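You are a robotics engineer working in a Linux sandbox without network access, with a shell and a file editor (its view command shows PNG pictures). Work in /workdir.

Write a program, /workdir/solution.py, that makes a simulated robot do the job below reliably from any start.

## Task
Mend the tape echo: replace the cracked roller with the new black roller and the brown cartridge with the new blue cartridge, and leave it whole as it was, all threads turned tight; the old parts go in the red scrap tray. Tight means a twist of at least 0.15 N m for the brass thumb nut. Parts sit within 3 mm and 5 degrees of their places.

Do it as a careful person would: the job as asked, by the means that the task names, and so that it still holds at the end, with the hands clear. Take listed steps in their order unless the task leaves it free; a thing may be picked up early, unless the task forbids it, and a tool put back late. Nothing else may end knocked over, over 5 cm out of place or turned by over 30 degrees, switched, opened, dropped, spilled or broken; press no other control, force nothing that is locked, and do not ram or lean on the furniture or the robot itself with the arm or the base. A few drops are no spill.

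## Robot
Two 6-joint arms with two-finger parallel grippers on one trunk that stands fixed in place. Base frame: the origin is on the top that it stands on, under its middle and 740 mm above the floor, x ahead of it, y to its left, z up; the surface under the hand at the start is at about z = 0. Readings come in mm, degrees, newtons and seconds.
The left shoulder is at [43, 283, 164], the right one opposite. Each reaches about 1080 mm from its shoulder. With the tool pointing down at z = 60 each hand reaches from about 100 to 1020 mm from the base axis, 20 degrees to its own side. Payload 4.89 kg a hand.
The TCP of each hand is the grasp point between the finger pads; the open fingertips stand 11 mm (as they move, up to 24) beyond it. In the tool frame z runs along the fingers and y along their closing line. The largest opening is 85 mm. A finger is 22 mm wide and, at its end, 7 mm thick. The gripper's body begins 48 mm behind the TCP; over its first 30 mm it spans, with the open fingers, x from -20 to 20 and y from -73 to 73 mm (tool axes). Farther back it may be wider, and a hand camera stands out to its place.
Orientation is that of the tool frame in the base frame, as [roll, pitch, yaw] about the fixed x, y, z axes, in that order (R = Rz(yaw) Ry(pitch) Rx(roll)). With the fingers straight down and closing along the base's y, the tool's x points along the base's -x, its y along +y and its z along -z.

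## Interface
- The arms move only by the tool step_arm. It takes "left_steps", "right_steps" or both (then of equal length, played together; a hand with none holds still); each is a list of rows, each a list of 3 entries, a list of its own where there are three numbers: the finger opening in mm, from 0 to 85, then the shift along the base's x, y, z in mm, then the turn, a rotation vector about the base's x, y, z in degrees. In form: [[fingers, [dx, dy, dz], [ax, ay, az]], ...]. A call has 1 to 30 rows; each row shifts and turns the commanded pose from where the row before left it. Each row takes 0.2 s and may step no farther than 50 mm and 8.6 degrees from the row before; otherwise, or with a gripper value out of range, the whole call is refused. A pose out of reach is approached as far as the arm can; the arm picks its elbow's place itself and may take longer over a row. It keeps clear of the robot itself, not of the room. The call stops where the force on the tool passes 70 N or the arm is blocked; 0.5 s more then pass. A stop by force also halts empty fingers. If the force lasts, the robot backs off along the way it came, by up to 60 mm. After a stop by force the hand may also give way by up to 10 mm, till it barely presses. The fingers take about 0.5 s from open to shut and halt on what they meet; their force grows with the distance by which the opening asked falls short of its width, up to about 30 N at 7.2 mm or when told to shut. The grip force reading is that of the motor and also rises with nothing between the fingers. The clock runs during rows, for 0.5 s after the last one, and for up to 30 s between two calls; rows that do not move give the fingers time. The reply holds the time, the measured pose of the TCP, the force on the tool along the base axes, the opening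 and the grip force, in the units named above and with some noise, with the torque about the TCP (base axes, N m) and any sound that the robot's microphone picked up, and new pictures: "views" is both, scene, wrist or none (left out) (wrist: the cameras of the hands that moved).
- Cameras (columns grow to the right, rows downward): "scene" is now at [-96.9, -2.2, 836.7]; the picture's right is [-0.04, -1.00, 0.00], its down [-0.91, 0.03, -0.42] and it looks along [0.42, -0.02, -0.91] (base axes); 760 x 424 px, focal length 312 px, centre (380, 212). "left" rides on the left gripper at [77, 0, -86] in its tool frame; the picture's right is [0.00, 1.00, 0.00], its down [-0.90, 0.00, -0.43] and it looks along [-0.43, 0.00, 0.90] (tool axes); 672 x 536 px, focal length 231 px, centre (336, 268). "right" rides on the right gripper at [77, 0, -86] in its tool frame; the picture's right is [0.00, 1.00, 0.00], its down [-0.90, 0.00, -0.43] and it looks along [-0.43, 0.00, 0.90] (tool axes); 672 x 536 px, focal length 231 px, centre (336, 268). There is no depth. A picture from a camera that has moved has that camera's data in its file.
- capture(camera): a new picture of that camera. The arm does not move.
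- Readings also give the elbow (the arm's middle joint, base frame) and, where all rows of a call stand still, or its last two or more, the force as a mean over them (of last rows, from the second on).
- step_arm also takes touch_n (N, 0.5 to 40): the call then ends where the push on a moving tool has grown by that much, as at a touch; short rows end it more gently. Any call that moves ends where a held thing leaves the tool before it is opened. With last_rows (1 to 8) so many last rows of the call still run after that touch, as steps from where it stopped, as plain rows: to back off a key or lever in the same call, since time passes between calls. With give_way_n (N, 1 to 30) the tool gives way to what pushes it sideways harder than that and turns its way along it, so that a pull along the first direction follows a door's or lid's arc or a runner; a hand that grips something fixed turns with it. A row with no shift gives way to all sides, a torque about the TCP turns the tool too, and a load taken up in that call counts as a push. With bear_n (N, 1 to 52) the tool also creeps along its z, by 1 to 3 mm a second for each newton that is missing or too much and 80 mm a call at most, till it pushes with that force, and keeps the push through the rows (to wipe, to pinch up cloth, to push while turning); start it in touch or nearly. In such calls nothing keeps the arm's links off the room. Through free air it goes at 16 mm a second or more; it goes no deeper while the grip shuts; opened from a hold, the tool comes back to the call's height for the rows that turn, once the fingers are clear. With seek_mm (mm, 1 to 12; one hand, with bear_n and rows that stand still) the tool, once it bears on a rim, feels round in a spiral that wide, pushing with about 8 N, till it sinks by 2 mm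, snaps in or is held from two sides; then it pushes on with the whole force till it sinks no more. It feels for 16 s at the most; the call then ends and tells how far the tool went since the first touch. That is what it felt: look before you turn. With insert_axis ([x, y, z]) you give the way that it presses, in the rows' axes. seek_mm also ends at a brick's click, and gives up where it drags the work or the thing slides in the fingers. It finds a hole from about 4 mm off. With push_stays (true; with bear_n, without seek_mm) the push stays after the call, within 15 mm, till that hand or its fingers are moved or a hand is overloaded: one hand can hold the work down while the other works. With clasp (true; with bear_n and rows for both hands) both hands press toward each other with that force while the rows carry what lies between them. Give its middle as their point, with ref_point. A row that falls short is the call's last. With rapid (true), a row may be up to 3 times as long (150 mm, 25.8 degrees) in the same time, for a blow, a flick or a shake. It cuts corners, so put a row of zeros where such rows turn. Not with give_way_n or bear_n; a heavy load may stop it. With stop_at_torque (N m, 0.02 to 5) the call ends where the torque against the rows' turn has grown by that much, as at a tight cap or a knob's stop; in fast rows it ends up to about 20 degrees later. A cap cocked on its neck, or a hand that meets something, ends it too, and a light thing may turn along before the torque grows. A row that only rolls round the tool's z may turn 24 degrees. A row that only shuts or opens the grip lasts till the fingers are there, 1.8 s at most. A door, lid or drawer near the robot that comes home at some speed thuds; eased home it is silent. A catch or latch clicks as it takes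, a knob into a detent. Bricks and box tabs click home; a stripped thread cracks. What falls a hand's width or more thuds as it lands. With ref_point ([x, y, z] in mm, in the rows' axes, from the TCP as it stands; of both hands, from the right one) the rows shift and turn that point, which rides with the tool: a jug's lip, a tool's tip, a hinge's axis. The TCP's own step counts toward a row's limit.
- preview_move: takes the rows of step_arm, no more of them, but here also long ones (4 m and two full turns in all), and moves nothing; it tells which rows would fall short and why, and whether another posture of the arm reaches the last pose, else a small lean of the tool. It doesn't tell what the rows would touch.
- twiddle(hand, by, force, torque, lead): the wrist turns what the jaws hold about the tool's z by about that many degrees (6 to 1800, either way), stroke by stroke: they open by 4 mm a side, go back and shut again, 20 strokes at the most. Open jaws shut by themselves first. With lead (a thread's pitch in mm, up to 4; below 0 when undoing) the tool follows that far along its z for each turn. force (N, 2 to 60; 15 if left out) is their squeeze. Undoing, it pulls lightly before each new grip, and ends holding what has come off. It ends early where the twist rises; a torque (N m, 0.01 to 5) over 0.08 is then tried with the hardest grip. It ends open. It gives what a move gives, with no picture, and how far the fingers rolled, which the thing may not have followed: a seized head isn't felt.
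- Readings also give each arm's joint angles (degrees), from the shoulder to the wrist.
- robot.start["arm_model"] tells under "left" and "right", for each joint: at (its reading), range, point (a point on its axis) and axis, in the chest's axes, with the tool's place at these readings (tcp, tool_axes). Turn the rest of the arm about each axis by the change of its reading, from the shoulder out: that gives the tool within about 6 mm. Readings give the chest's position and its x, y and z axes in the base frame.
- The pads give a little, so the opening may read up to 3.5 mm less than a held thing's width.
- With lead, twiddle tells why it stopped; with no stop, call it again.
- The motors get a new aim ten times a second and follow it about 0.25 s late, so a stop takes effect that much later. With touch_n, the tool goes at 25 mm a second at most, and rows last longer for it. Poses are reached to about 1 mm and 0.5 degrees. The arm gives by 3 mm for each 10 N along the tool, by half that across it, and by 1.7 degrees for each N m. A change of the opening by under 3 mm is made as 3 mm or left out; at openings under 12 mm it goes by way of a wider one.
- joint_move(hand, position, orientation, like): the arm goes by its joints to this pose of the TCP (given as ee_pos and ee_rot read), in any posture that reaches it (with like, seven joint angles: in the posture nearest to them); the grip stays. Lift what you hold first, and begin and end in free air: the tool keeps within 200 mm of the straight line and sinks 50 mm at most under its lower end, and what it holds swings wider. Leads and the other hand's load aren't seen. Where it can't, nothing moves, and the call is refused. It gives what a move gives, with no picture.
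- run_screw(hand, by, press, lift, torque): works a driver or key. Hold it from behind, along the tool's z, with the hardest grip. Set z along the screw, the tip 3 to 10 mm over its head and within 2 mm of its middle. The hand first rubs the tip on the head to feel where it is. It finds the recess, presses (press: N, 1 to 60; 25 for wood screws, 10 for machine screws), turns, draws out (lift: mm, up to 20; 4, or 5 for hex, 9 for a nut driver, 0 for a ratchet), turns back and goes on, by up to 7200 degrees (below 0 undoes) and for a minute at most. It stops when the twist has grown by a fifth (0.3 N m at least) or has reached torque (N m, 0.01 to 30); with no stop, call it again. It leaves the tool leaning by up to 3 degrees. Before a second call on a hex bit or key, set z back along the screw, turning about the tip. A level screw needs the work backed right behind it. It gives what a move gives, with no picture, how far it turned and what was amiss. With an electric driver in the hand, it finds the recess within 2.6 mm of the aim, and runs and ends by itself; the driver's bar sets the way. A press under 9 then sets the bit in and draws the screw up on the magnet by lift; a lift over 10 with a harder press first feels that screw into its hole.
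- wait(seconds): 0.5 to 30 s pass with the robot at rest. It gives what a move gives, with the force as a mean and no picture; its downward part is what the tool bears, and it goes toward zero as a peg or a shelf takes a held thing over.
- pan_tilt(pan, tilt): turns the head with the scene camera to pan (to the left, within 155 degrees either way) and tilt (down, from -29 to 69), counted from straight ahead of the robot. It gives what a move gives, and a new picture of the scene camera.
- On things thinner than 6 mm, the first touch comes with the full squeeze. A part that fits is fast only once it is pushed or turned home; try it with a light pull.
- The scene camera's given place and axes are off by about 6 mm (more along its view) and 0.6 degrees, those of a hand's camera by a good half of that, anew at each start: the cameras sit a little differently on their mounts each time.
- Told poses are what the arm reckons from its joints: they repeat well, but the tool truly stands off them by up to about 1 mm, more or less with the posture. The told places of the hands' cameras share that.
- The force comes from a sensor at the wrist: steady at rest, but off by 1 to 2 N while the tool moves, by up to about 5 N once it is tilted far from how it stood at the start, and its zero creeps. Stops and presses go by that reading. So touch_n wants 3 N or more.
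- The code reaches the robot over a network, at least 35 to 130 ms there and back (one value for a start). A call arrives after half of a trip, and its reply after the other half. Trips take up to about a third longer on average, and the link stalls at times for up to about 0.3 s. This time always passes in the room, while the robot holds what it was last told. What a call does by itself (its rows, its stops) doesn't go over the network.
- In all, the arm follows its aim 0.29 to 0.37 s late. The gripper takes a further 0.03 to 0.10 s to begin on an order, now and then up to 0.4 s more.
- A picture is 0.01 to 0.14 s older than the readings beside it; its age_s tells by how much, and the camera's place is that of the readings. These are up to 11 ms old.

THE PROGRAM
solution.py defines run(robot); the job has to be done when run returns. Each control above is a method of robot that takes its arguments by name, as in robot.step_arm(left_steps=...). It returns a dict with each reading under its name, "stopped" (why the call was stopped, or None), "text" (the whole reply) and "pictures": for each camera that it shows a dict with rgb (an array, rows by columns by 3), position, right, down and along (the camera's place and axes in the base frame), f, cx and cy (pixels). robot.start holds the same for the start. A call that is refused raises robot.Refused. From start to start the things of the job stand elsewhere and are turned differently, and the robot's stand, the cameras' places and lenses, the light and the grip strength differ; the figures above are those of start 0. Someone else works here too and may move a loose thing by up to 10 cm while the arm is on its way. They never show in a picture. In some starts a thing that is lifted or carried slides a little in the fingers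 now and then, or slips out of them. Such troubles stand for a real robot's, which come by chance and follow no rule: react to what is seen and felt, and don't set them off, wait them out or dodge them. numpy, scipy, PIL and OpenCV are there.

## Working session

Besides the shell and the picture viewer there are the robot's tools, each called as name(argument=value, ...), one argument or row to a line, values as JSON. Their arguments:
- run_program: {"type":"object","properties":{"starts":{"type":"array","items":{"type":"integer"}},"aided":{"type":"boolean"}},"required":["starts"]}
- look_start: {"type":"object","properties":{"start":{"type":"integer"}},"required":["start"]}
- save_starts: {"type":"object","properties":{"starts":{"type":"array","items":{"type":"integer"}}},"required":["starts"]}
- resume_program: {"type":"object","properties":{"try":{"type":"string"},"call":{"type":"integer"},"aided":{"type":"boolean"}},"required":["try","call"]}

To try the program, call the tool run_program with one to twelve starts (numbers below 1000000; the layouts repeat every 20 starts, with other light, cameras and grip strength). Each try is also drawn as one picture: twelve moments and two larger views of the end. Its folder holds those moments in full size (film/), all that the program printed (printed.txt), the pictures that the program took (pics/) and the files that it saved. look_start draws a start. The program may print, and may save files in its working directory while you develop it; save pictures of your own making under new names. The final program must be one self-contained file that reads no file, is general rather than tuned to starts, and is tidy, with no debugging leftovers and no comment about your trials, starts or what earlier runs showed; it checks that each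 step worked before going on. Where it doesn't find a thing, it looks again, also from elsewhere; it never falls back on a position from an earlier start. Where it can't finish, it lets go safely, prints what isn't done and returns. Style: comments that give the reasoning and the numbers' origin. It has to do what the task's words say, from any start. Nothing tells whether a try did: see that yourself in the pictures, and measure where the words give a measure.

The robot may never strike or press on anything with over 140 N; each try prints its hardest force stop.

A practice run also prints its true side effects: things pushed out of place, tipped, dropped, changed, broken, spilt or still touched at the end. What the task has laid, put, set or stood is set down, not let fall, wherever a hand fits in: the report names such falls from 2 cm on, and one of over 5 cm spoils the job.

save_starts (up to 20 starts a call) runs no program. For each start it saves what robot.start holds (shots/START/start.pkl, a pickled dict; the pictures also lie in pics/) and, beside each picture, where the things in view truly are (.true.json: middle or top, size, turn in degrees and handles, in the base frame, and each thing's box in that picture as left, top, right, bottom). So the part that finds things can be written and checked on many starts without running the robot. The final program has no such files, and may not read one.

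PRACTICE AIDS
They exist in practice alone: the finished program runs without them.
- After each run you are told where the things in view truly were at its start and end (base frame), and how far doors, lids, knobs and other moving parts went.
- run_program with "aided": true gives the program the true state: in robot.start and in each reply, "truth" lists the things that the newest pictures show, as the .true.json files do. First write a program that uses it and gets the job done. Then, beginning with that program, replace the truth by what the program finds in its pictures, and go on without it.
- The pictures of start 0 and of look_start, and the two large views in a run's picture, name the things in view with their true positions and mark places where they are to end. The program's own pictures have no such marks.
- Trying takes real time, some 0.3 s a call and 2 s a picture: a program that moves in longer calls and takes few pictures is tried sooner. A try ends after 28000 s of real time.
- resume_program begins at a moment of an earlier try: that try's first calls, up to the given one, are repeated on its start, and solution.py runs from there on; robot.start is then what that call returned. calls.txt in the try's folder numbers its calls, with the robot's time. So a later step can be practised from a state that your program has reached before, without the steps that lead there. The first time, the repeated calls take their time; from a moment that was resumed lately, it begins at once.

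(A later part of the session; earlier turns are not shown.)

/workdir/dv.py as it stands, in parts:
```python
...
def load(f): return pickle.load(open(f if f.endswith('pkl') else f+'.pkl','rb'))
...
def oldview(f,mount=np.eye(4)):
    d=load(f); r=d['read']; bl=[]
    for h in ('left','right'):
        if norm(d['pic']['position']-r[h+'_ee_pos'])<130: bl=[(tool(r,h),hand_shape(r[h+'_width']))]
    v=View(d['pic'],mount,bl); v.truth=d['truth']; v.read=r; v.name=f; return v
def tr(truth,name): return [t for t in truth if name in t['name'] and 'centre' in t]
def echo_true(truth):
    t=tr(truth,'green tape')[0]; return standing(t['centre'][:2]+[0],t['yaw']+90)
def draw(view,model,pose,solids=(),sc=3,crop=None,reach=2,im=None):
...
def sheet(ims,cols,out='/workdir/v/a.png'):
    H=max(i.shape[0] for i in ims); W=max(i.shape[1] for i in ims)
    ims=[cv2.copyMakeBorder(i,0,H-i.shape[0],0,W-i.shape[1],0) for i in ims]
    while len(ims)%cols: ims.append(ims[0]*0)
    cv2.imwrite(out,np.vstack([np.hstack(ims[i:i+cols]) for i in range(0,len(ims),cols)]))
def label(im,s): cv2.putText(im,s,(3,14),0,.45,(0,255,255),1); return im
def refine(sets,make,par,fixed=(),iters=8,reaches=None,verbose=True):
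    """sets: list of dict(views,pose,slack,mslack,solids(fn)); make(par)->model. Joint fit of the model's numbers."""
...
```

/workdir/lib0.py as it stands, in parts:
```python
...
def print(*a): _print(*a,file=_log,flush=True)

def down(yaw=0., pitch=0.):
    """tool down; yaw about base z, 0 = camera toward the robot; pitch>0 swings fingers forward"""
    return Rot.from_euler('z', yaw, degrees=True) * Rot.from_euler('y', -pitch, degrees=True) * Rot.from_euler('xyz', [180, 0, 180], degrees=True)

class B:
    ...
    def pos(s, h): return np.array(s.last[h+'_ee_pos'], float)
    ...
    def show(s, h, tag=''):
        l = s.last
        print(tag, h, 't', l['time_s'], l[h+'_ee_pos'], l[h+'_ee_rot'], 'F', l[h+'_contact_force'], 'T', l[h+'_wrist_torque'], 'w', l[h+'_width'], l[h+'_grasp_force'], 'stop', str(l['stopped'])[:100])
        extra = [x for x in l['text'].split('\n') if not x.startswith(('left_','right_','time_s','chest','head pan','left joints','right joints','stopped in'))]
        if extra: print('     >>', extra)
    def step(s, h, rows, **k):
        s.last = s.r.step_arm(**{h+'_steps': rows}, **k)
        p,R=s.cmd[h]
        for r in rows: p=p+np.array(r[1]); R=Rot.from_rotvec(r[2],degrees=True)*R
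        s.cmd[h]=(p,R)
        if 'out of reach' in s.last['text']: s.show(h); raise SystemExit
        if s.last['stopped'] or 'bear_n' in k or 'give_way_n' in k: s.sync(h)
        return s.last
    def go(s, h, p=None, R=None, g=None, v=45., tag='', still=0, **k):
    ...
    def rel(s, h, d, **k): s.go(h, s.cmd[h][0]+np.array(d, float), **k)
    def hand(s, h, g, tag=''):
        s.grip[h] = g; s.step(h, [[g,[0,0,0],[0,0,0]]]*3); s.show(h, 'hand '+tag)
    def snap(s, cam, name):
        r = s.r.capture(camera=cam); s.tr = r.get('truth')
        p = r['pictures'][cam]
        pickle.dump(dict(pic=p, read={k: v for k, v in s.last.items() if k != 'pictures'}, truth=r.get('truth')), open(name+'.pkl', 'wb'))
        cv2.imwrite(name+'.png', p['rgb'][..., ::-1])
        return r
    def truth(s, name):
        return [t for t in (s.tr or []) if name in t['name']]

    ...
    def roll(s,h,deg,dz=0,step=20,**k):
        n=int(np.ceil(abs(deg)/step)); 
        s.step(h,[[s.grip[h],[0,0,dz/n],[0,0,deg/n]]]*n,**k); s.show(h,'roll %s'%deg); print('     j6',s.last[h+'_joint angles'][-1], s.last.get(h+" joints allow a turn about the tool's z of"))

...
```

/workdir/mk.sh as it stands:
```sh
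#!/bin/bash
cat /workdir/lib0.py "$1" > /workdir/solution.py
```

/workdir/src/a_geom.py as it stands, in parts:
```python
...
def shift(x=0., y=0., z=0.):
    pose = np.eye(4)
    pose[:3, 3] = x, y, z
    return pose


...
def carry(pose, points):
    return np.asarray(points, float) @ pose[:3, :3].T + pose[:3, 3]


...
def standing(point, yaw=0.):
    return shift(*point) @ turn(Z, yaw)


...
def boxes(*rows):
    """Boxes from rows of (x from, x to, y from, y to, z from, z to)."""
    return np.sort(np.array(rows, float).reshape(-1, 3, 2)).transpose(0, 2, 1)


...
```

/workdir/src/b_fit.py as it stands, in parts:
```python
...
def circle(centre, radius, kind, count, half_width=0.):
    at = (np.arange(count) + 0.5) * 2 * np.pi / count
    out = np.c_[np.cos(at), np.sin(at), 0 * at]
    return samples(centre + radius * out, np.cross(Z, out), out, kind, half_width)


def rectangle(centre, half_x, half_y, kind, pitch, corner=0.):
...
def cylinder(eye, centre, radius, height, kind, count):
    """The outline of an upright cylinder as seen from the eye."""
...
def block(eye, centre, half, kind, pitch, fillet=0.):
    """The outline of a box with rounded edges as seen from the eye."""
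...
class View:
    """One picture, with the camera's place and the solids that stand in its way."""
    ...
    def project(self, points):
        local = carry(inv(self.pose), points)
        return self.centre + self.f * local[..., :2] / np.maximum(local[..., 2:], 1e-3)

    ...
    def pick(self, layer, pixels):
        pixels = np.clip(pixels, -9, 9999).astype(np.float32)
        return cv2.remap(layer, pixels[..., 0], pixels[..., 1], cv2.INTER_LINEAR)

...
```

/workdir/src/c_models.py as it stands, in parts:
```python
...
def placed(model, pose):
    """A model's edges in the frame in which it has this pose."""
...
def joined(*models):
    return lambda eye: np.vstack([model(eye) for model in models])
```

View /workdir/v/a.png

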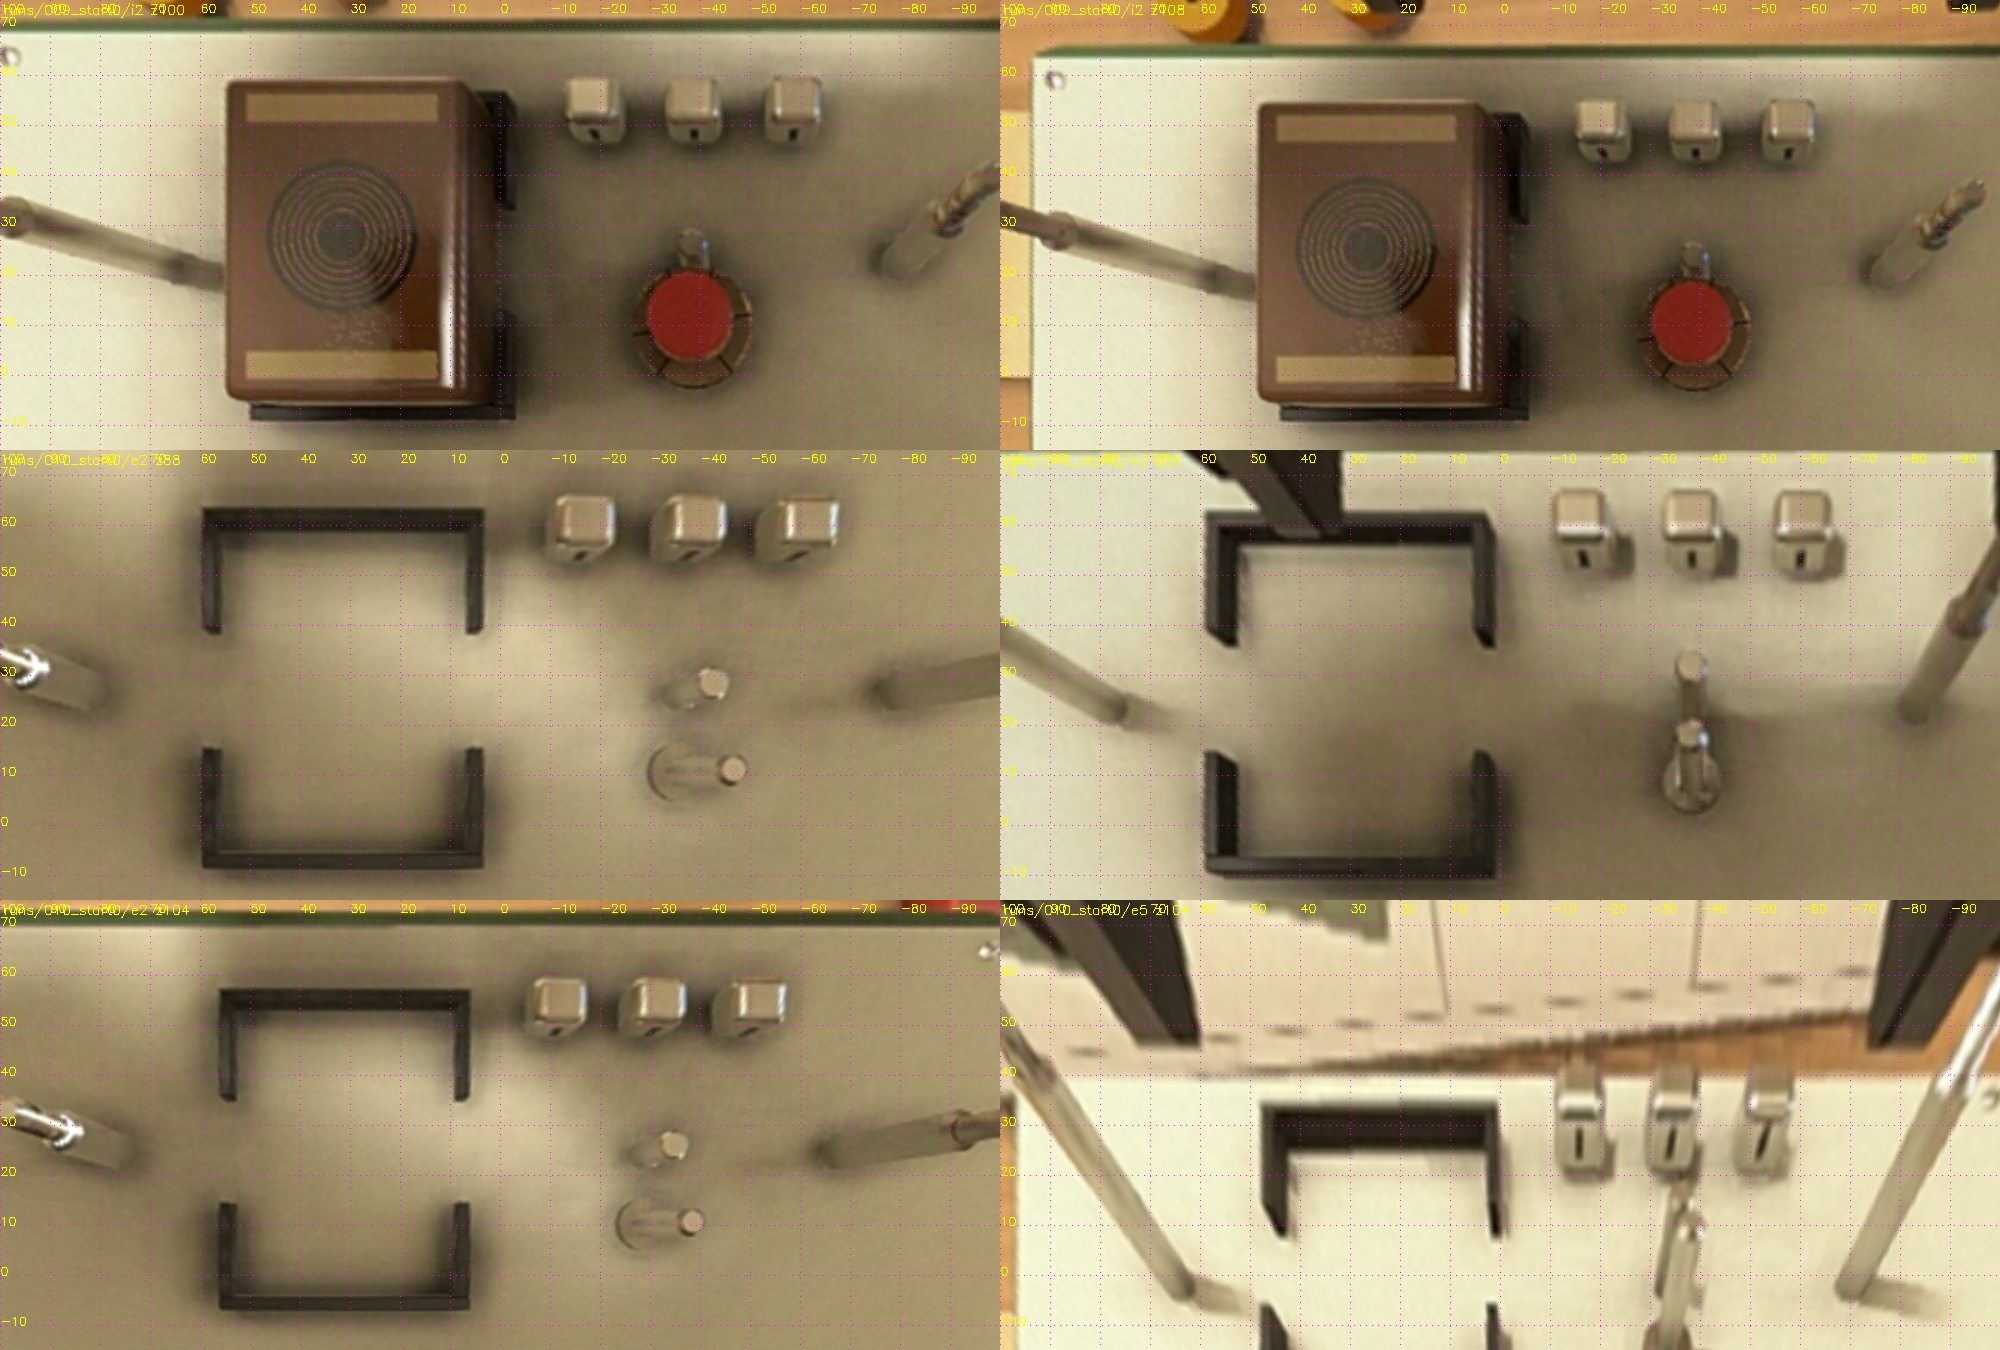

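```bash
cd /workdir; cat > t3.py <<'E'
from dv import *
M=np.load('M0.npy')
def views(fs,M=M):
    out=[]
    for f in fs:
        v=oldview(f,M); E=echo_true(v.truth); v.E=fit([v],deck_edges,E,[3,3,1,.01,.01,2],(6,4,3,2,2,1.5))[0]; out.append(v)
    return out
def sets(vs,sol=lambda P:[]): return [dict(views=[v],pose=v.E,slack=[1e-3]*6,solids=sol) for v in vs]
vi=views(['runs/009_start0/i%d'%i for i in range(7)])
def cart(p):
    def m(eye):
        c=np.array([p['u'],p['v'],p['z']-10])
        return np.vstack([block(eye,c,(p['hu'],p['hv'],10),ANY,4.01,p['fil'])]+[rectangle(c+(s*p['lu'],0,10),p['lw'],p['ll'],LIGHT,3.01,.5) for s in (1,-1)]+[circle(c+10*Z,p['r'],DARK,32)])
    return m
br=lambda E:[(E,boxes((-8,15,3,61,80,88),(40,64,3,61,80,88)))]
pc=refine(sets(vi,br),cart,dict(u=27.7,v=32.,z=100.,hu=33.,hv=25.,fil=2.,lu=25.5,lw=2.7,ll=19.,r=15.))
cap=lambda p:(lambda eye:np.vstack([cylinder(eye,np.array([p['u'],p['v'],p['z']-p['h']/2]),p['r'],p['h'],ANY,32)]))
pk=refine(sets(vi),cap,dict(u=10.5,v=-38.,z=108.,h=11.,r=8.))
rol=lambda p:(lambda eye:np.vstack([cylinder(eye,np.array([p['u'],p['v'],p['z']-p['h']/2]),p['r'],p['h'],DARK,32)]))
pr=refine(sets(vi,lambda E:[(E,boxes((3,18,-45.5,-30.5,97,108)))]),rol,dict(u=10.5,v=-38.,z=96.,h=13.,r=12.))
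ve=views(['runs/010_start0/e%d'%i for i in range(1,6)])
def brk(p):
    def m(eye):
        g=[]
        for s in (1,-1):
            c=np.array([p['u'],p['v'],80+p['h']/2])
            b=block(eye,c+(s*(p['ou']-p['t']/2),0,0),(p['t']/2,p['ov'],p['h']/2),DARK,4.01); g.append(b[(abs(b[:,4])>.9)&(abs(b[:,1]-32)<20)])
            for t in (1,-1):
                b=block(eye,c+(s*24,t*(p['ov']-p['t']/2),0),(12,p['t']/2,p['h']/2),DARK,3.01); g.append(b[(abs(b[:,3])>.9)&(abs(b[:,0]-28)<29)])
        return np.vstack(g)
    return m
pb=refine(sets(ve),brk,dict(u=27.7,v=32.,h=8.,ou=36.,ov=28.,t=2.5))
post=lambda p:(lambda eye:circle(np.array([p['u'],p['v'],p['z']]),p['r'],ANY,16))
pp=refine(sets(ve),post,dict(u=10.5,v=-38.,z=104.,r=2.3),reaches=[2]*8)
# nuts on studs
S=[]
for s in (2,15):
    vs=[oldview(f) for f in sorted(glob.glob('runs/019_start%d/cal_left?.pkl'%s))]; E=echo_true(vs[0].truth)
    P,q=fit(vs,joined(deck_edges,placed(cover_edges,shift(28,0,80))),E,[3,3,1,.01,.01,2],(12,10,8,6,4,3,3,2,2,1.5),[(E,boxes((-22,78,-100,100,80,115.5)))],[4,4,4,1,1,1])
    S.append(dict(views=vs,pose=P,slack=[1e-3]*6))
nut=lambda p:(lambda eye:np.vstack([cylinder(eye,np.array([p['u'],s*p['v'],p['z']-p['h']/2]),p['r'],p['h'],ANY,32) for s in (1,-1)]))
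pn=refine(S,nut,dict(u=28.,v=85.,z=129.,h=13.,r=13.))
ims=[draw(v,joined(cart(pc),cap(pk)),v.E@np.eye(4),br(v.E),4,crop=None) for v in vi[2:5]]
def cr(v,im,P,n=500,sc=4):
    c=v.project(P)*sc; return cv2.getRectSubPix(im,(n+100,n),(float(im.shape[1]-c[0]),float(im.shape[0]-c[1])))
ims=[cr(v,im,carry(v.E,(20,10,100))) for v,im in zip(vi[2:5],ims)]+[cr(v,draw(v,joined(brk(pb),post(pp)),v.E,(),4),carry(v.E,(20,10,90))) for v in ve[1:2]]+[cr(v,draw(v,nut(pn),S[0]['pose'],(),4),carry(S[0]['pose'],(28,-70,120))) for v in S[0]['views'][2:4]]
sheet(ims,3)
E
python3 t3.py
```

```text
{'u': 27.98, 'v': 31.91, 'z': 100.08, 'hu': 33.23, 'hv': 25.48, 'fil': 4.6, 'lu': 25.7, 'lw': 2.81, 'll': 19.14, 'r': 15.37} median |res| 0.191
{'u': 11.05, 'v': -38.0, 'z': 106.72, 'h': 9.95, 'r': 8.0} median |res| 0.221
{'u': 10.94, 'v': -37.99, 'z': 95.13, 'h': 12.38, 'r': 12.39} median |res| 0.312
{'u': 27.97, 'v': 32.12, 'h': 6.63, 'ou': 36.46, 'ov': 28.44, 't': 2.58} median |res| 0.222
{'u': 11.06, 'v': -37.93, 'z': 104.43, 'r': 1.95} median |res| 0.214
{'u': 28.08, 'v': 85.12, 'z': 128.65, 'h': 9.02, 'r': 12.91} median |res| 0.226
```

View /workdir/v/a.png

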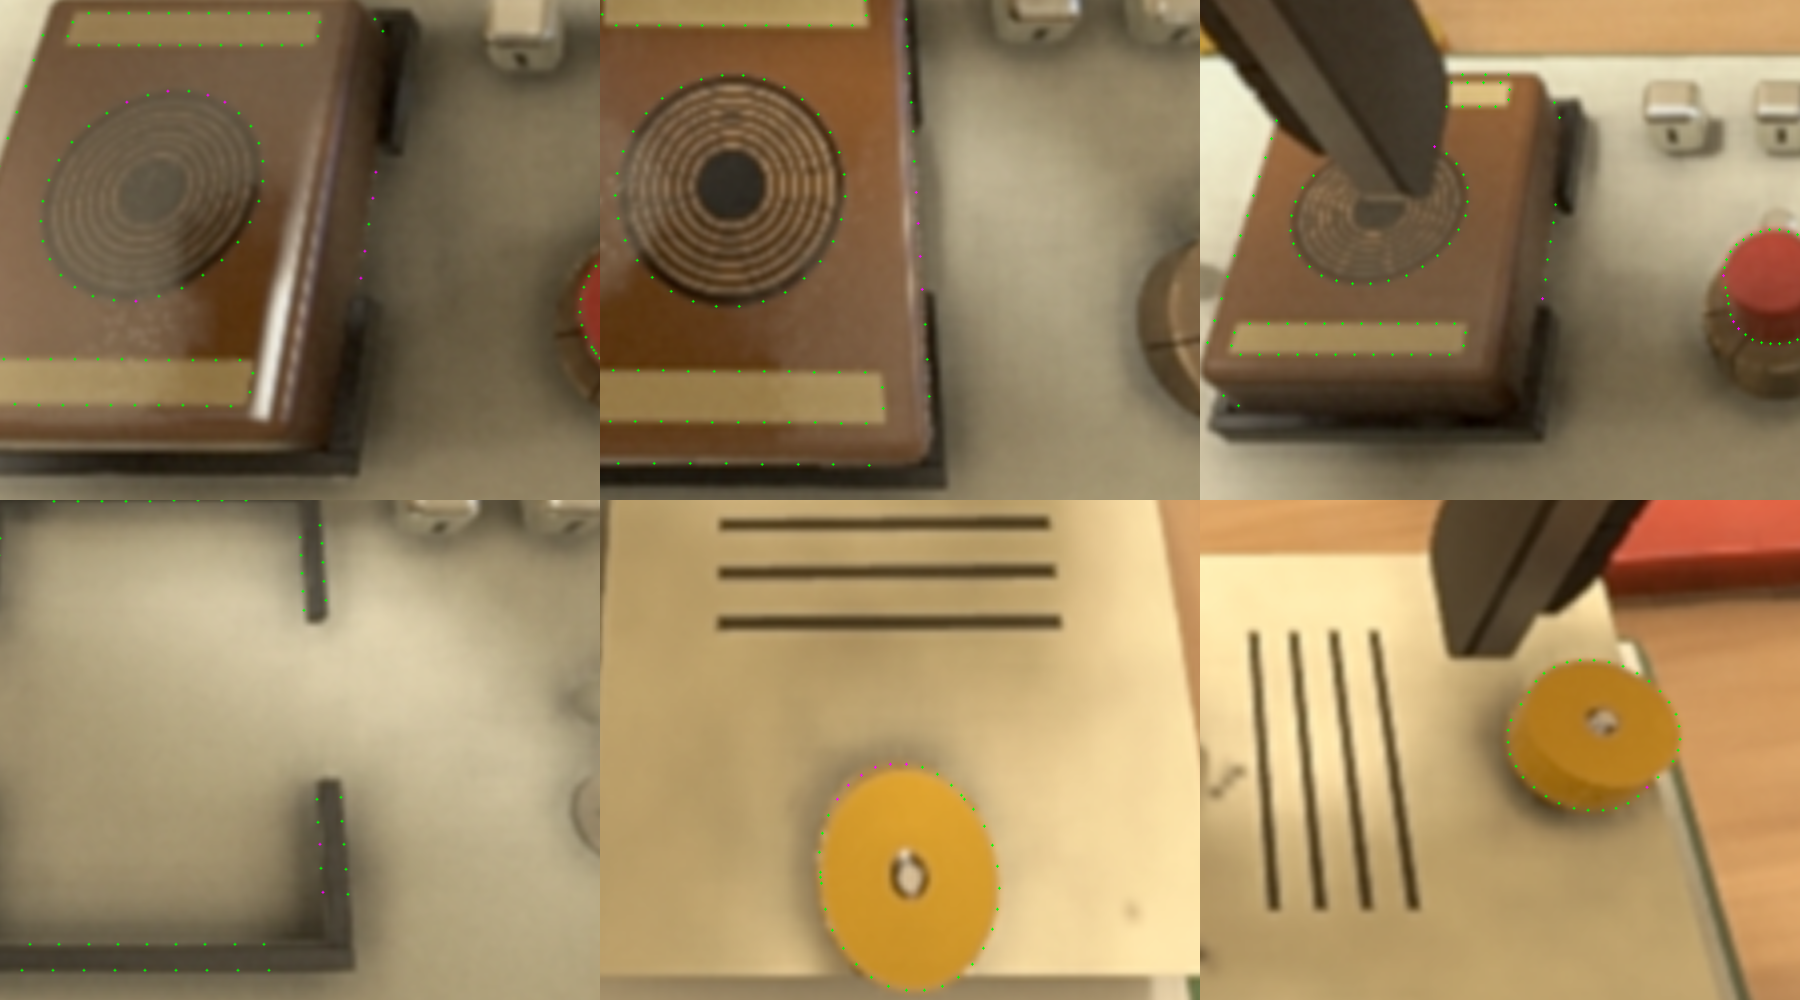

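```bash
cd /workdir; cat > t4.py <<'E'
from dv import *
import json
def lc(rgb): 
    l=np.log(np.asarray(rgb,float)+6); return np.stack([l[...,0]-l[...,1],l[...,1]-l[...,2],l.mean(-1)],-1)
print('start  table(a,b,l) | rel: green, cream, blue, red, board, floor')
ims=[]
for s in range(20):
    st=pickle.load(open('shots/%d/start.pkl'%s,'rb')); v=View(st['pictures']['scene'],np.eye(4))
    T=json.load(open(glob.glob('shots/%d/pics/*scene*.true.json'%s)[0])); T=T if isinstance(T,list) else T.get('things',T)
    if s==0: print(str(T)[:300])
    E=echo_true(T)
    def col(P): return np.median(lc(v.pick(v.rgb,v.project(np.array(P,float))[None])[0]),0)
    tab=col([[x,y,0] for x in range(0,100,10) for y in (-150,-120,120,150)])
    o=[tab,col(carry(E,[[-90,y,40] for y in range(-100,100,20)]))-tab,col(carry(E,[[-40,y,80] for y in range(-100,100,20)]))-tab]
    for n,z in (('blue',0),('red scrap',-8),('board',4)):
        t=tr(T,n)
        if t:
            P=standing(t[0]['centre'],t[0]['yaw']); o.append(col(carry(P,[[x,y,z+(10 if n=='blue' else 0)] for x in (-20,20) for y in (-15,0,15)]))-tab)
        else: o.append(np.zeros(3)*np.nan)
    o.append(col([[x,y,-740] for x in (300,400,500) for y in (1500,1600)])-tab)
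    print(s,*o)
    if s%2==0 or s in (5,11): ims.append(label(np.ascontiguousarray(st['pictures']['scene']['rgb'][::,60:700,::-1]),str(s)))
sheet(ims,3)
E
python3 t4.py
```

```text
start  table(a,b,l) | rel: green, cream, blue, red, board, floor
[{'name': 'green tape echo', 'centre': [259.0, 18.0, 65.0], 'size': [270.0, 180.0, 130.0], 'yaw': -96.0, 'tilt': 0, 'foot_top_z': [0.0, 130.0], 'box': [315, 179, 419, 253]}, {'name': 'new black roller', 'centre': [379.0, 260.0, 15.0], 'size': [25.0, 24.0, 13.0], 'yaw': -101.0, 'tilt': 0, 'foot_top_z
0 [0.34 0.5  4.65] [-0.08  0.27 -1.51] [-0.23 -0.2   0.46] [-0.39 -0.6   0.28] [ 0.57 -0.13 -0.16] [-0.08  0.02  0.17] [-0.53 -0.44 -0.27]
1 [0.34 0.45 4.56] [-0.08  0.06 -1.16] [-0.22 -0.18  0.49] [-0.26 -0.48 -0.53] [nan nan nan] [nan nan nan] [ 0.24  0.49 -0.84]
2 [0.32 0.47 4.77] [-0.39  0.26 -1.35] [-0.2  -0.18 -0.15] [-0.26 -0.42 -0.03] [ 0.6  -0.12 -0.23] [-0.11 -0.01  0.38] [-0.52 -0.43 -0.22]
3 [0.37 0.49 4.69] [-0.08  0.19 -1.43] [-0.21 -0.15  0.26] [-0.45 -0.66 -0.62] [ 0.56 -0.1  -0.2 ] [-0.08 -0.08 -0.35] [-0.37 -0.49 -2.9 ]
4 [0.39 0.46 4.55] [-0.15  0.2  -1.49] [-0.23 -0.15  0.48] [-0.57 -0.75 -0.23] [ 0.61 -0.08 -0.23] [-0.04  0.11  0.04] [ 0.16  0.27 -0.61]
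5 [0.36 0.47 4.9 ] [-0.18  0.23 -1.51] [-0.21 -0.16  0.18] [-0.33 -0.54  0.42] [nan nan nan] [-0.25 -0.06  0.46] [-0.55 -0.44 -0.05]
6 [0.4  0.55 4.14] [-0.26  0.16 -1.13] [-0.25 -0.24  0.69] [-0.24 -0.39  0.52] [ 0.59 -0.09 -0.13] [-0.13 -0.04  0.82] [-0.57 -0.47  0.22]
7 [0.39 0.45 4.62] [-0.29  0.23 -1.41] [-0.24 -0.18  0.3 ] [-0.33 -0.51 -0.04] [ 0.61 -0.06 -0.22] [-0.06  0.1   0.03] [ 0.13  0.32 -0.69]
8 [0.38 0.49 4.56] [-0.12  0.23 -1.54] [-0.22 -0.15  0.3 ] [-0.29 -0.47 -0.58] [ 0.62 -0.08 -0.23] [-0.09  0.04  0.33] [-0.56 -0.43 -0.12]
9 [0.39 0.54 4.26] [-0.15  0.15 -1.46] [-0.24 -0.18  0.58] [-0.45 -0.73  0.38] [ 0.57 -0.06 -0.3 ] [-0.13 -0.06  0.63] [-0.58 -0.44  0.05]
10 [0.36 0.46 4.66] [-0.18  0.14 -1.25] [-0.24 -0.2   0.52] [-0.52 -0.7   0.19] [ 0.59 -0.13 -0.14] [-0.08  0.02  0.14] [ 0.21  0.4  -0.68]
11 [0.37 0.49 4.59] [-0.36  0.14 -1.29] [-0.23 -0.2   0.27] [-0.45 -0.63 -0.16] [ 0.56 -0.17 -0.13] [-0.08  0.02  0.19] [-0.56 -0.47  0.14]
12 [0.5  0.57 4.44] [-0.23  0.15 -1.26] [-0.25 -0.22  0.53] [-0.35 -0.57 -0.03] [nan nan nan] [nan nan nan] [ 0.21  0.44 -0.69]
13 [0.33 0.43 4.57] [-0.45  0.05 -0.4 ] [-0.23 -0.2  -0.03] [-0.25 -0.48 -0.07] [ 0.59 -0.1  -0.31] [-0.12 -0.01  0.47] [-0.56 -0.44 -0.04]
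14 [0.35 0.44 4.76] [-0.1   0.12 -1.29] [-0.21 -0.17  0.35] [-0.36 -0.63 -0.53] [nan nan nan] [nan nan nan] [-0.52 -0.42 -0.22]
15 [0.41 0.48 4.5 ] [-0.41  0.3  -1.32] [-0.24 -0.19  0.33] [-0.26 -0.38  0.36] [ 0.6  -0.07 -0.36] [-0.11 -0.01  0.52] [-0.57 -0.45  0.04]
16 [0.33 0.44 4.6 ] [-0.46  0.19 -1.08] [-0.25 -0.21  0.35] [-0.16 -0.16  0.09] [ 0.55 -0.16 -0.12] [nan nan nan] [ 0.22  0.44 -0.54]
17 [0.38 0.49 4.78] [-0.45  0.03 -0.55] [-0.23 -0.21 -0.03] [-0.12 -0.13 -0.29] [nan nan nan] [-0.25 -0.32  0.05] [-0.13 -0.2  -0.99]
18 [0.35 0.43 4.73] [-0.19  0.22 -1.53] [-0.22 -0.17  0.36] [-0.46 -0.66 -0.16] [nan nan nan] [-0.06  0.08  0.  ] [ 0.2   0.39 -0.76]
19 [0.42 0.52 4.68] [-0.1   0.29 -1.55] [-0.22 -0.18  0.46] [-0.2  -0.37  0.05] [ 0.62 -0.08 -0.25] [-0.2  -0.23 -0.14] [ 0.23  0.41 -0.59]
```

View /workdir/v/a.png

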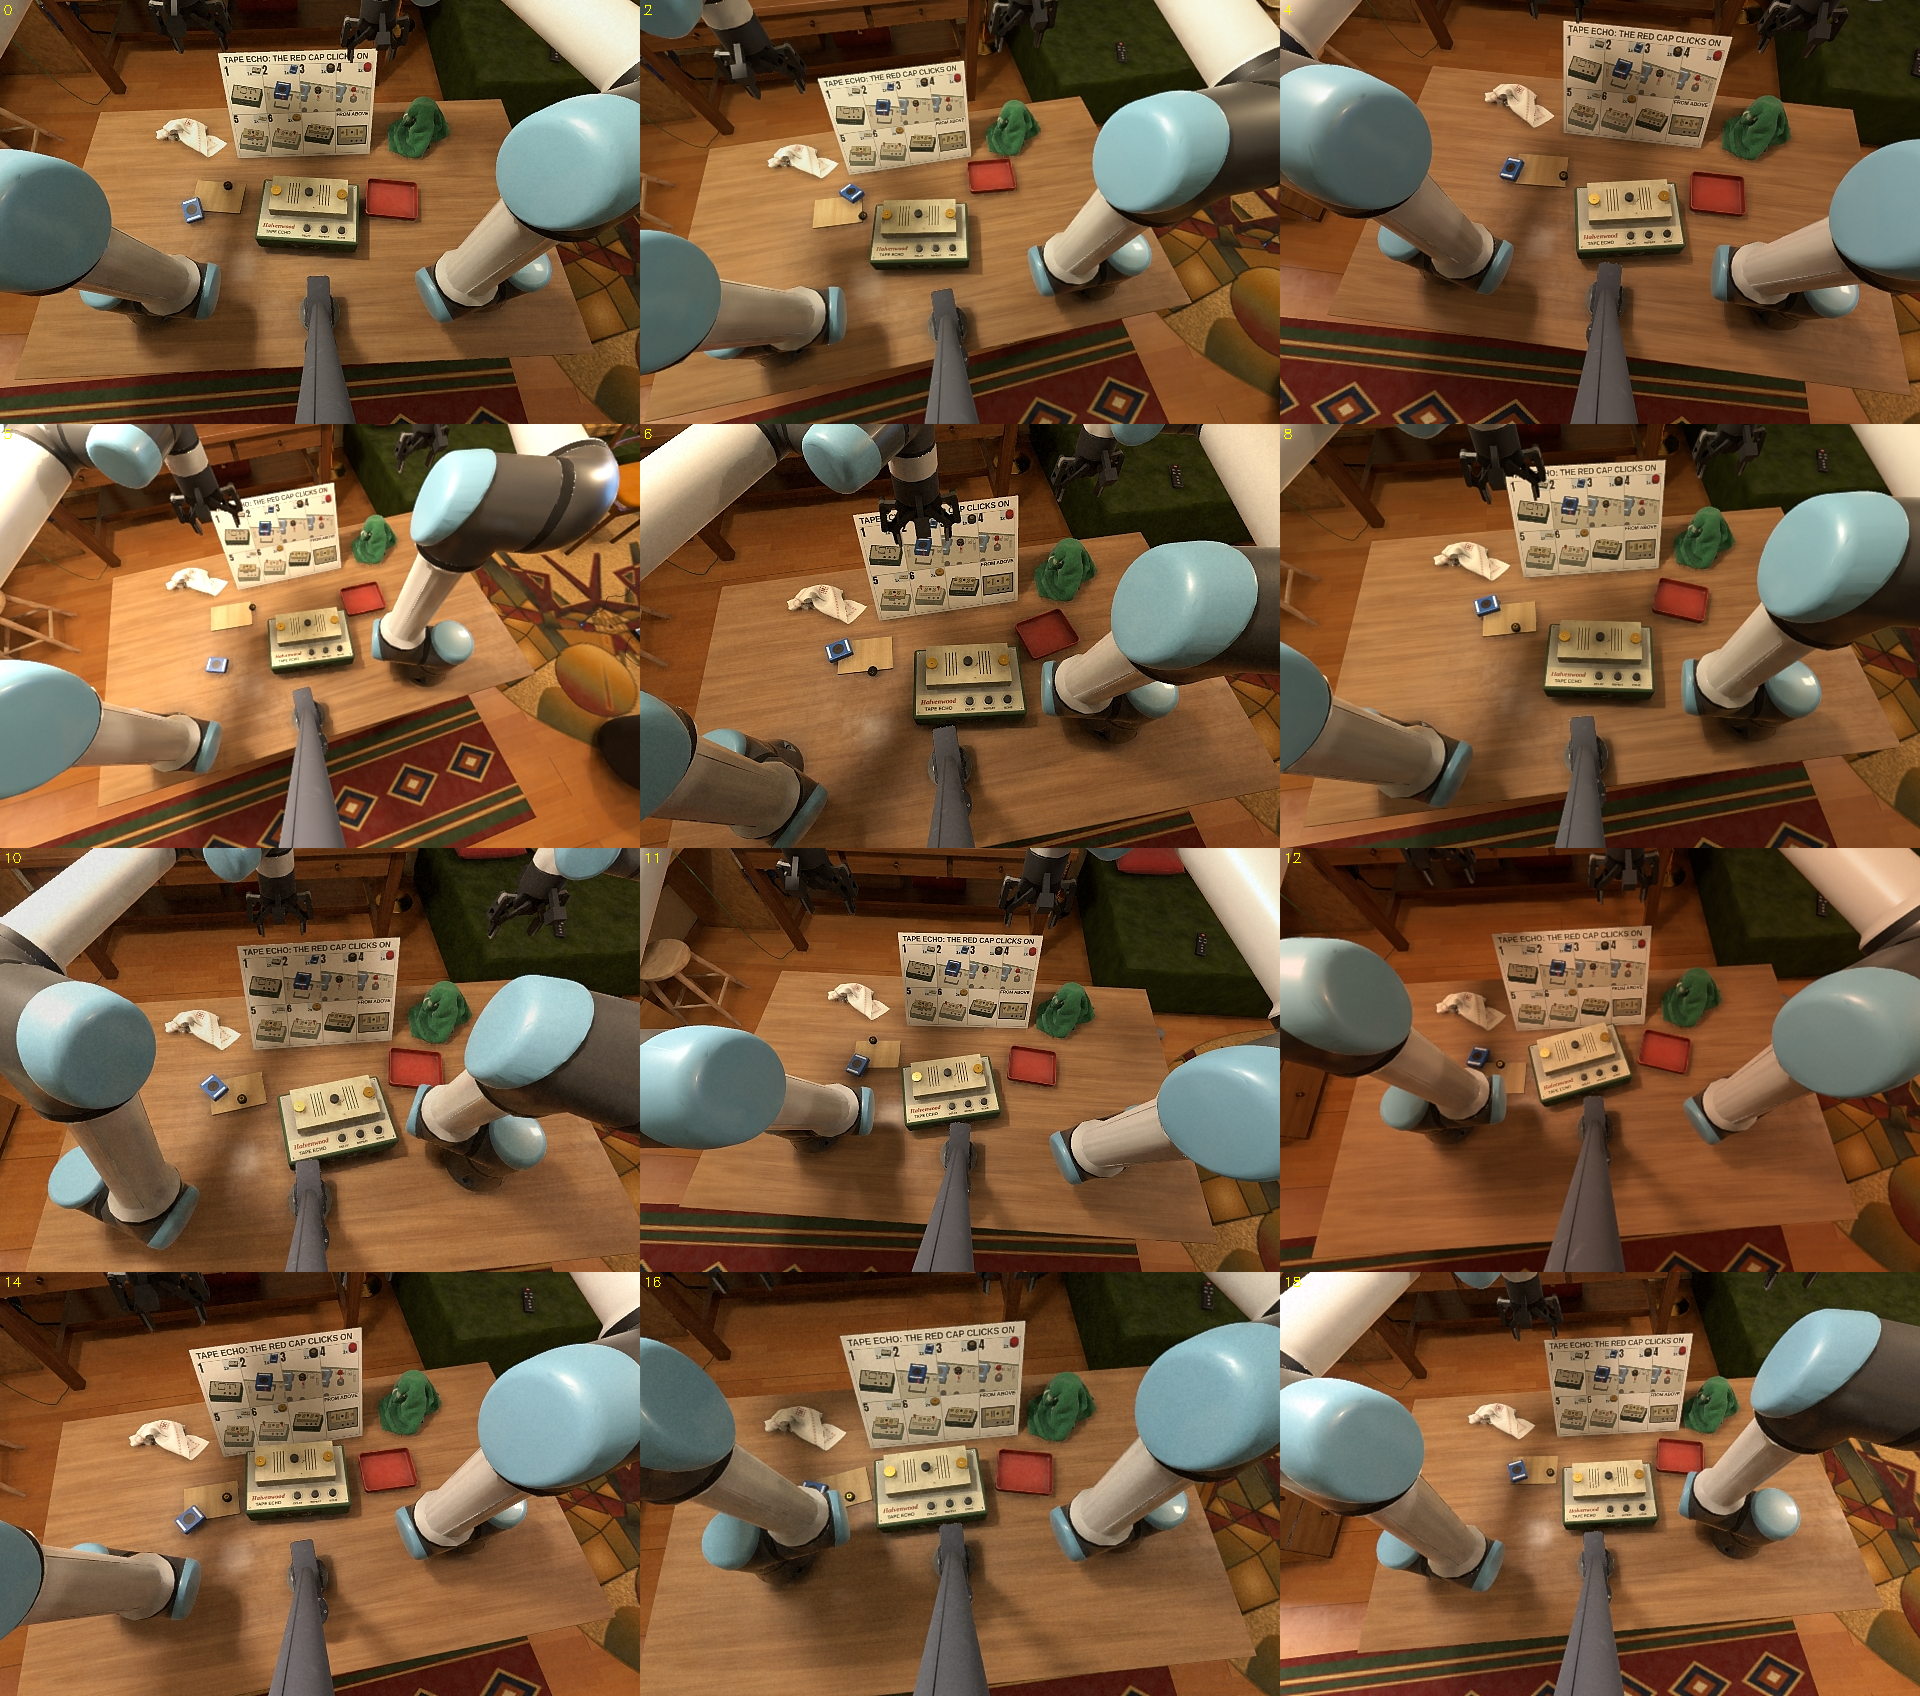

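```bash
cd /workdir; cat > e13.py <<'E'
def run(robot):
    b = B(robot); L='left'; Rr='right'
    t=b.truth('green tape')[0]; c=np.array(t['centre'][:2]+[0.]); psi=t['yaw']+90
    rng=np.random.default_rng(int(c[0]*7+abs(c[1])))
    E=Rot.from_euler('z',psi,degrees=True)
    def P(u,v,z): return c+E.apply([u,v,z])
    def j6(h): return b.last[h+'_joint angles'][-1]
    b.go(Rr,[b.pos(Rr)[0],b.pos(Rr)[1],450]); b.go(Rr,[330,-600,500]); b.go(L,[b.pos(L)[0],b.pos(L)[1],450]); b.go(L,[430,330,560],still=1); b.snap('scene','s_scene'); b.snap(L,'s_left0')
    b.go(L,[c[0]+80,c[1],400],still=1); b.snap(L,'s_left1')
    for i,(p,y,pt) in enumerate([(P(50,0,240),0,0),(P(10,30,210),90,0),(P(10,-30,210),-90,0),(P(-10,0,200),0,20),(P(80,0,200),0,-20)]):
        b.go(L,p,down(psi+y,pt),still=1); b.snap(L,'cal%d'%i)
    def unscrew(v):
        n=P(28,v,142.5)
        b.go(L,n+[0,0,50],down(psi),g=40); b.roll(L,-160-j6(L)); b.go(L,n,still=1)
        for k in range(10):
            b.grip[L]=0
            b.step(L,[[0,[0,0,0],[0,0,0]]]+[[0,[0,0,.05],[0,0,320/14]]]*14+[[0,[0,0,2],[0,0,0]]]+[[0,[0,0,0],[0,0,0]]]*3); b.show(L,'pull')
            if b.last['left_contact_force'][2]>-2.5: break
            b.step(L,[[0,[0,0,-2],[0,0,0]],[36,[0,0,0],[0,0,0]]]+[[36,[0,0,0],[0,0,-320/14]]]*14)
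        b.rel(L,[0,0,25],v=8); b.roll(L,-90); b.go(L,None,down(psi))
    def drop(y,z,pitch,name,x=440):
        b.snap(L,'held_'+name)
        b.go(L,[x,c[1]+y,b.cmd[L][0][2]],v=30)
        if pitch: b.go(L,[x-30,c[1]+y,170],down(-90)); b.go(L,None,down(-90,pitch)); b.go(L,[x-30,c[1]+y,z],v=30); b.hand(L,70); b.go(L,[x-30,c[1]+y,190]); b.go(L,None,down(-90)); b.go(L,None,down(psi))
        else: b.step(L,[[70,[0,-15,0],[0,0,0]]]*3); b.grip[L]=70; b.show(L,'drop')
    unscrew(85); drop(130,0,0,'nut1')
    unscrew(-85); drop(-90,70,rng.uniform(60,85),'nut2')
    b.go(L,P(28,0,190),down(psi),g=45); b.go(L,P(28,0,143),still=1); b.hand(L,0); b.rel(L,[0,0,58],v=8,still=1); b.snap(L,'held_cover')
    if b.last['left_width']>5: b.go(L,[420,c[1]+520,201],v=25); b.step(L,[[70,[0,15,0],[0,0,0]]]*3); b.grip[L]=70
    b.go(L,P(28,0,200),down(psi),g=34,still=1); b.snap(L,'open0')
    b.go(L,P(11,-38,160),still=1); b.snap(L,'open1'); b.go(L,P(11,-38,122),still=1); b.hand(L,0); b.rel(L,[0,0,12],v=1.5); b.rel(L,[0,0,35],still=1); drop(40,70,rng.choice([0,80]),'cap')
    b.go(L,P(11,-38,170),down(psi),g=40); b.go(L,P(11,-38,108.5),still=1); b.hand(L,0); b.rel(L,[0,0,62],v=8,still=1); drop(-10,0,0,'old')
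    b.go(L,P(28,32,170),down(psi),g=62); b.go(L,P(28,32,108),still=1); b.hand(L,0); b.rel(L,[0,0,62],v=8,still=1); drop(-150,80,rng.choice([0,0,85]),'brown',x=430)
    b.go(L,P(28,0,200),down(psi),g=85,still=1); b.snap(L,'open2')
    b.go(L,[430,330,560],down(0),still=1); b.snap(L,'d_left0'); b.go(L,[420,c[1],400],still=1); b.snap(L,'d_left1')
    things={}
    for i,y in enumerate((130,0,-130)):
        b.go(L,[440,c[1]+y,250],still=1); b.snap(L,'d_mid%d'%i)
        for t in b.tr:
            if 'centre' in t and any(k in t['name'] for k in ('nut','cap','roller','cartridge','cover')): things[(t['name'],tuple(np.round(np.array(t['centre'])/8)))]=t
    b.go(L,[420,c[1]+480,300],still=1); b.snap(L,'d_mid3')
    for t in b.truth('cover'): things[(t['name'],tuple(np.round(np.array(t['centre'])/8)))]=t
    for i,t in enumerate(things.values()):
        p=np.array(t['centre']); print('THING',i,t)
        if np.hypot(p[0]-60,p[1]-420)<230 or p[0]>520: continue
        z=p[2]+(170 if 'cover' in t['name'] else 110); z=max(z,170 if np.abs(E.inv().apply(p-c))[0]<190 and np.abs(E.inv().apply(p-c))[1]<200 else 0)
        b.go(L,[p[0],p[1],max(z,b.cmd[L][0][2],190)])
        for k,(dx,dy) in enumerate(((15,40),(15,-40))):
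            b.go(L,[p[0]+dx,p[1]+dy,z],still=1); b.snap(L,'c%d_%d'%(i,k))
        b.go(L,[p[0],p[1],190])
E
./mk.sh e13.py
```

```text
(no output)
```

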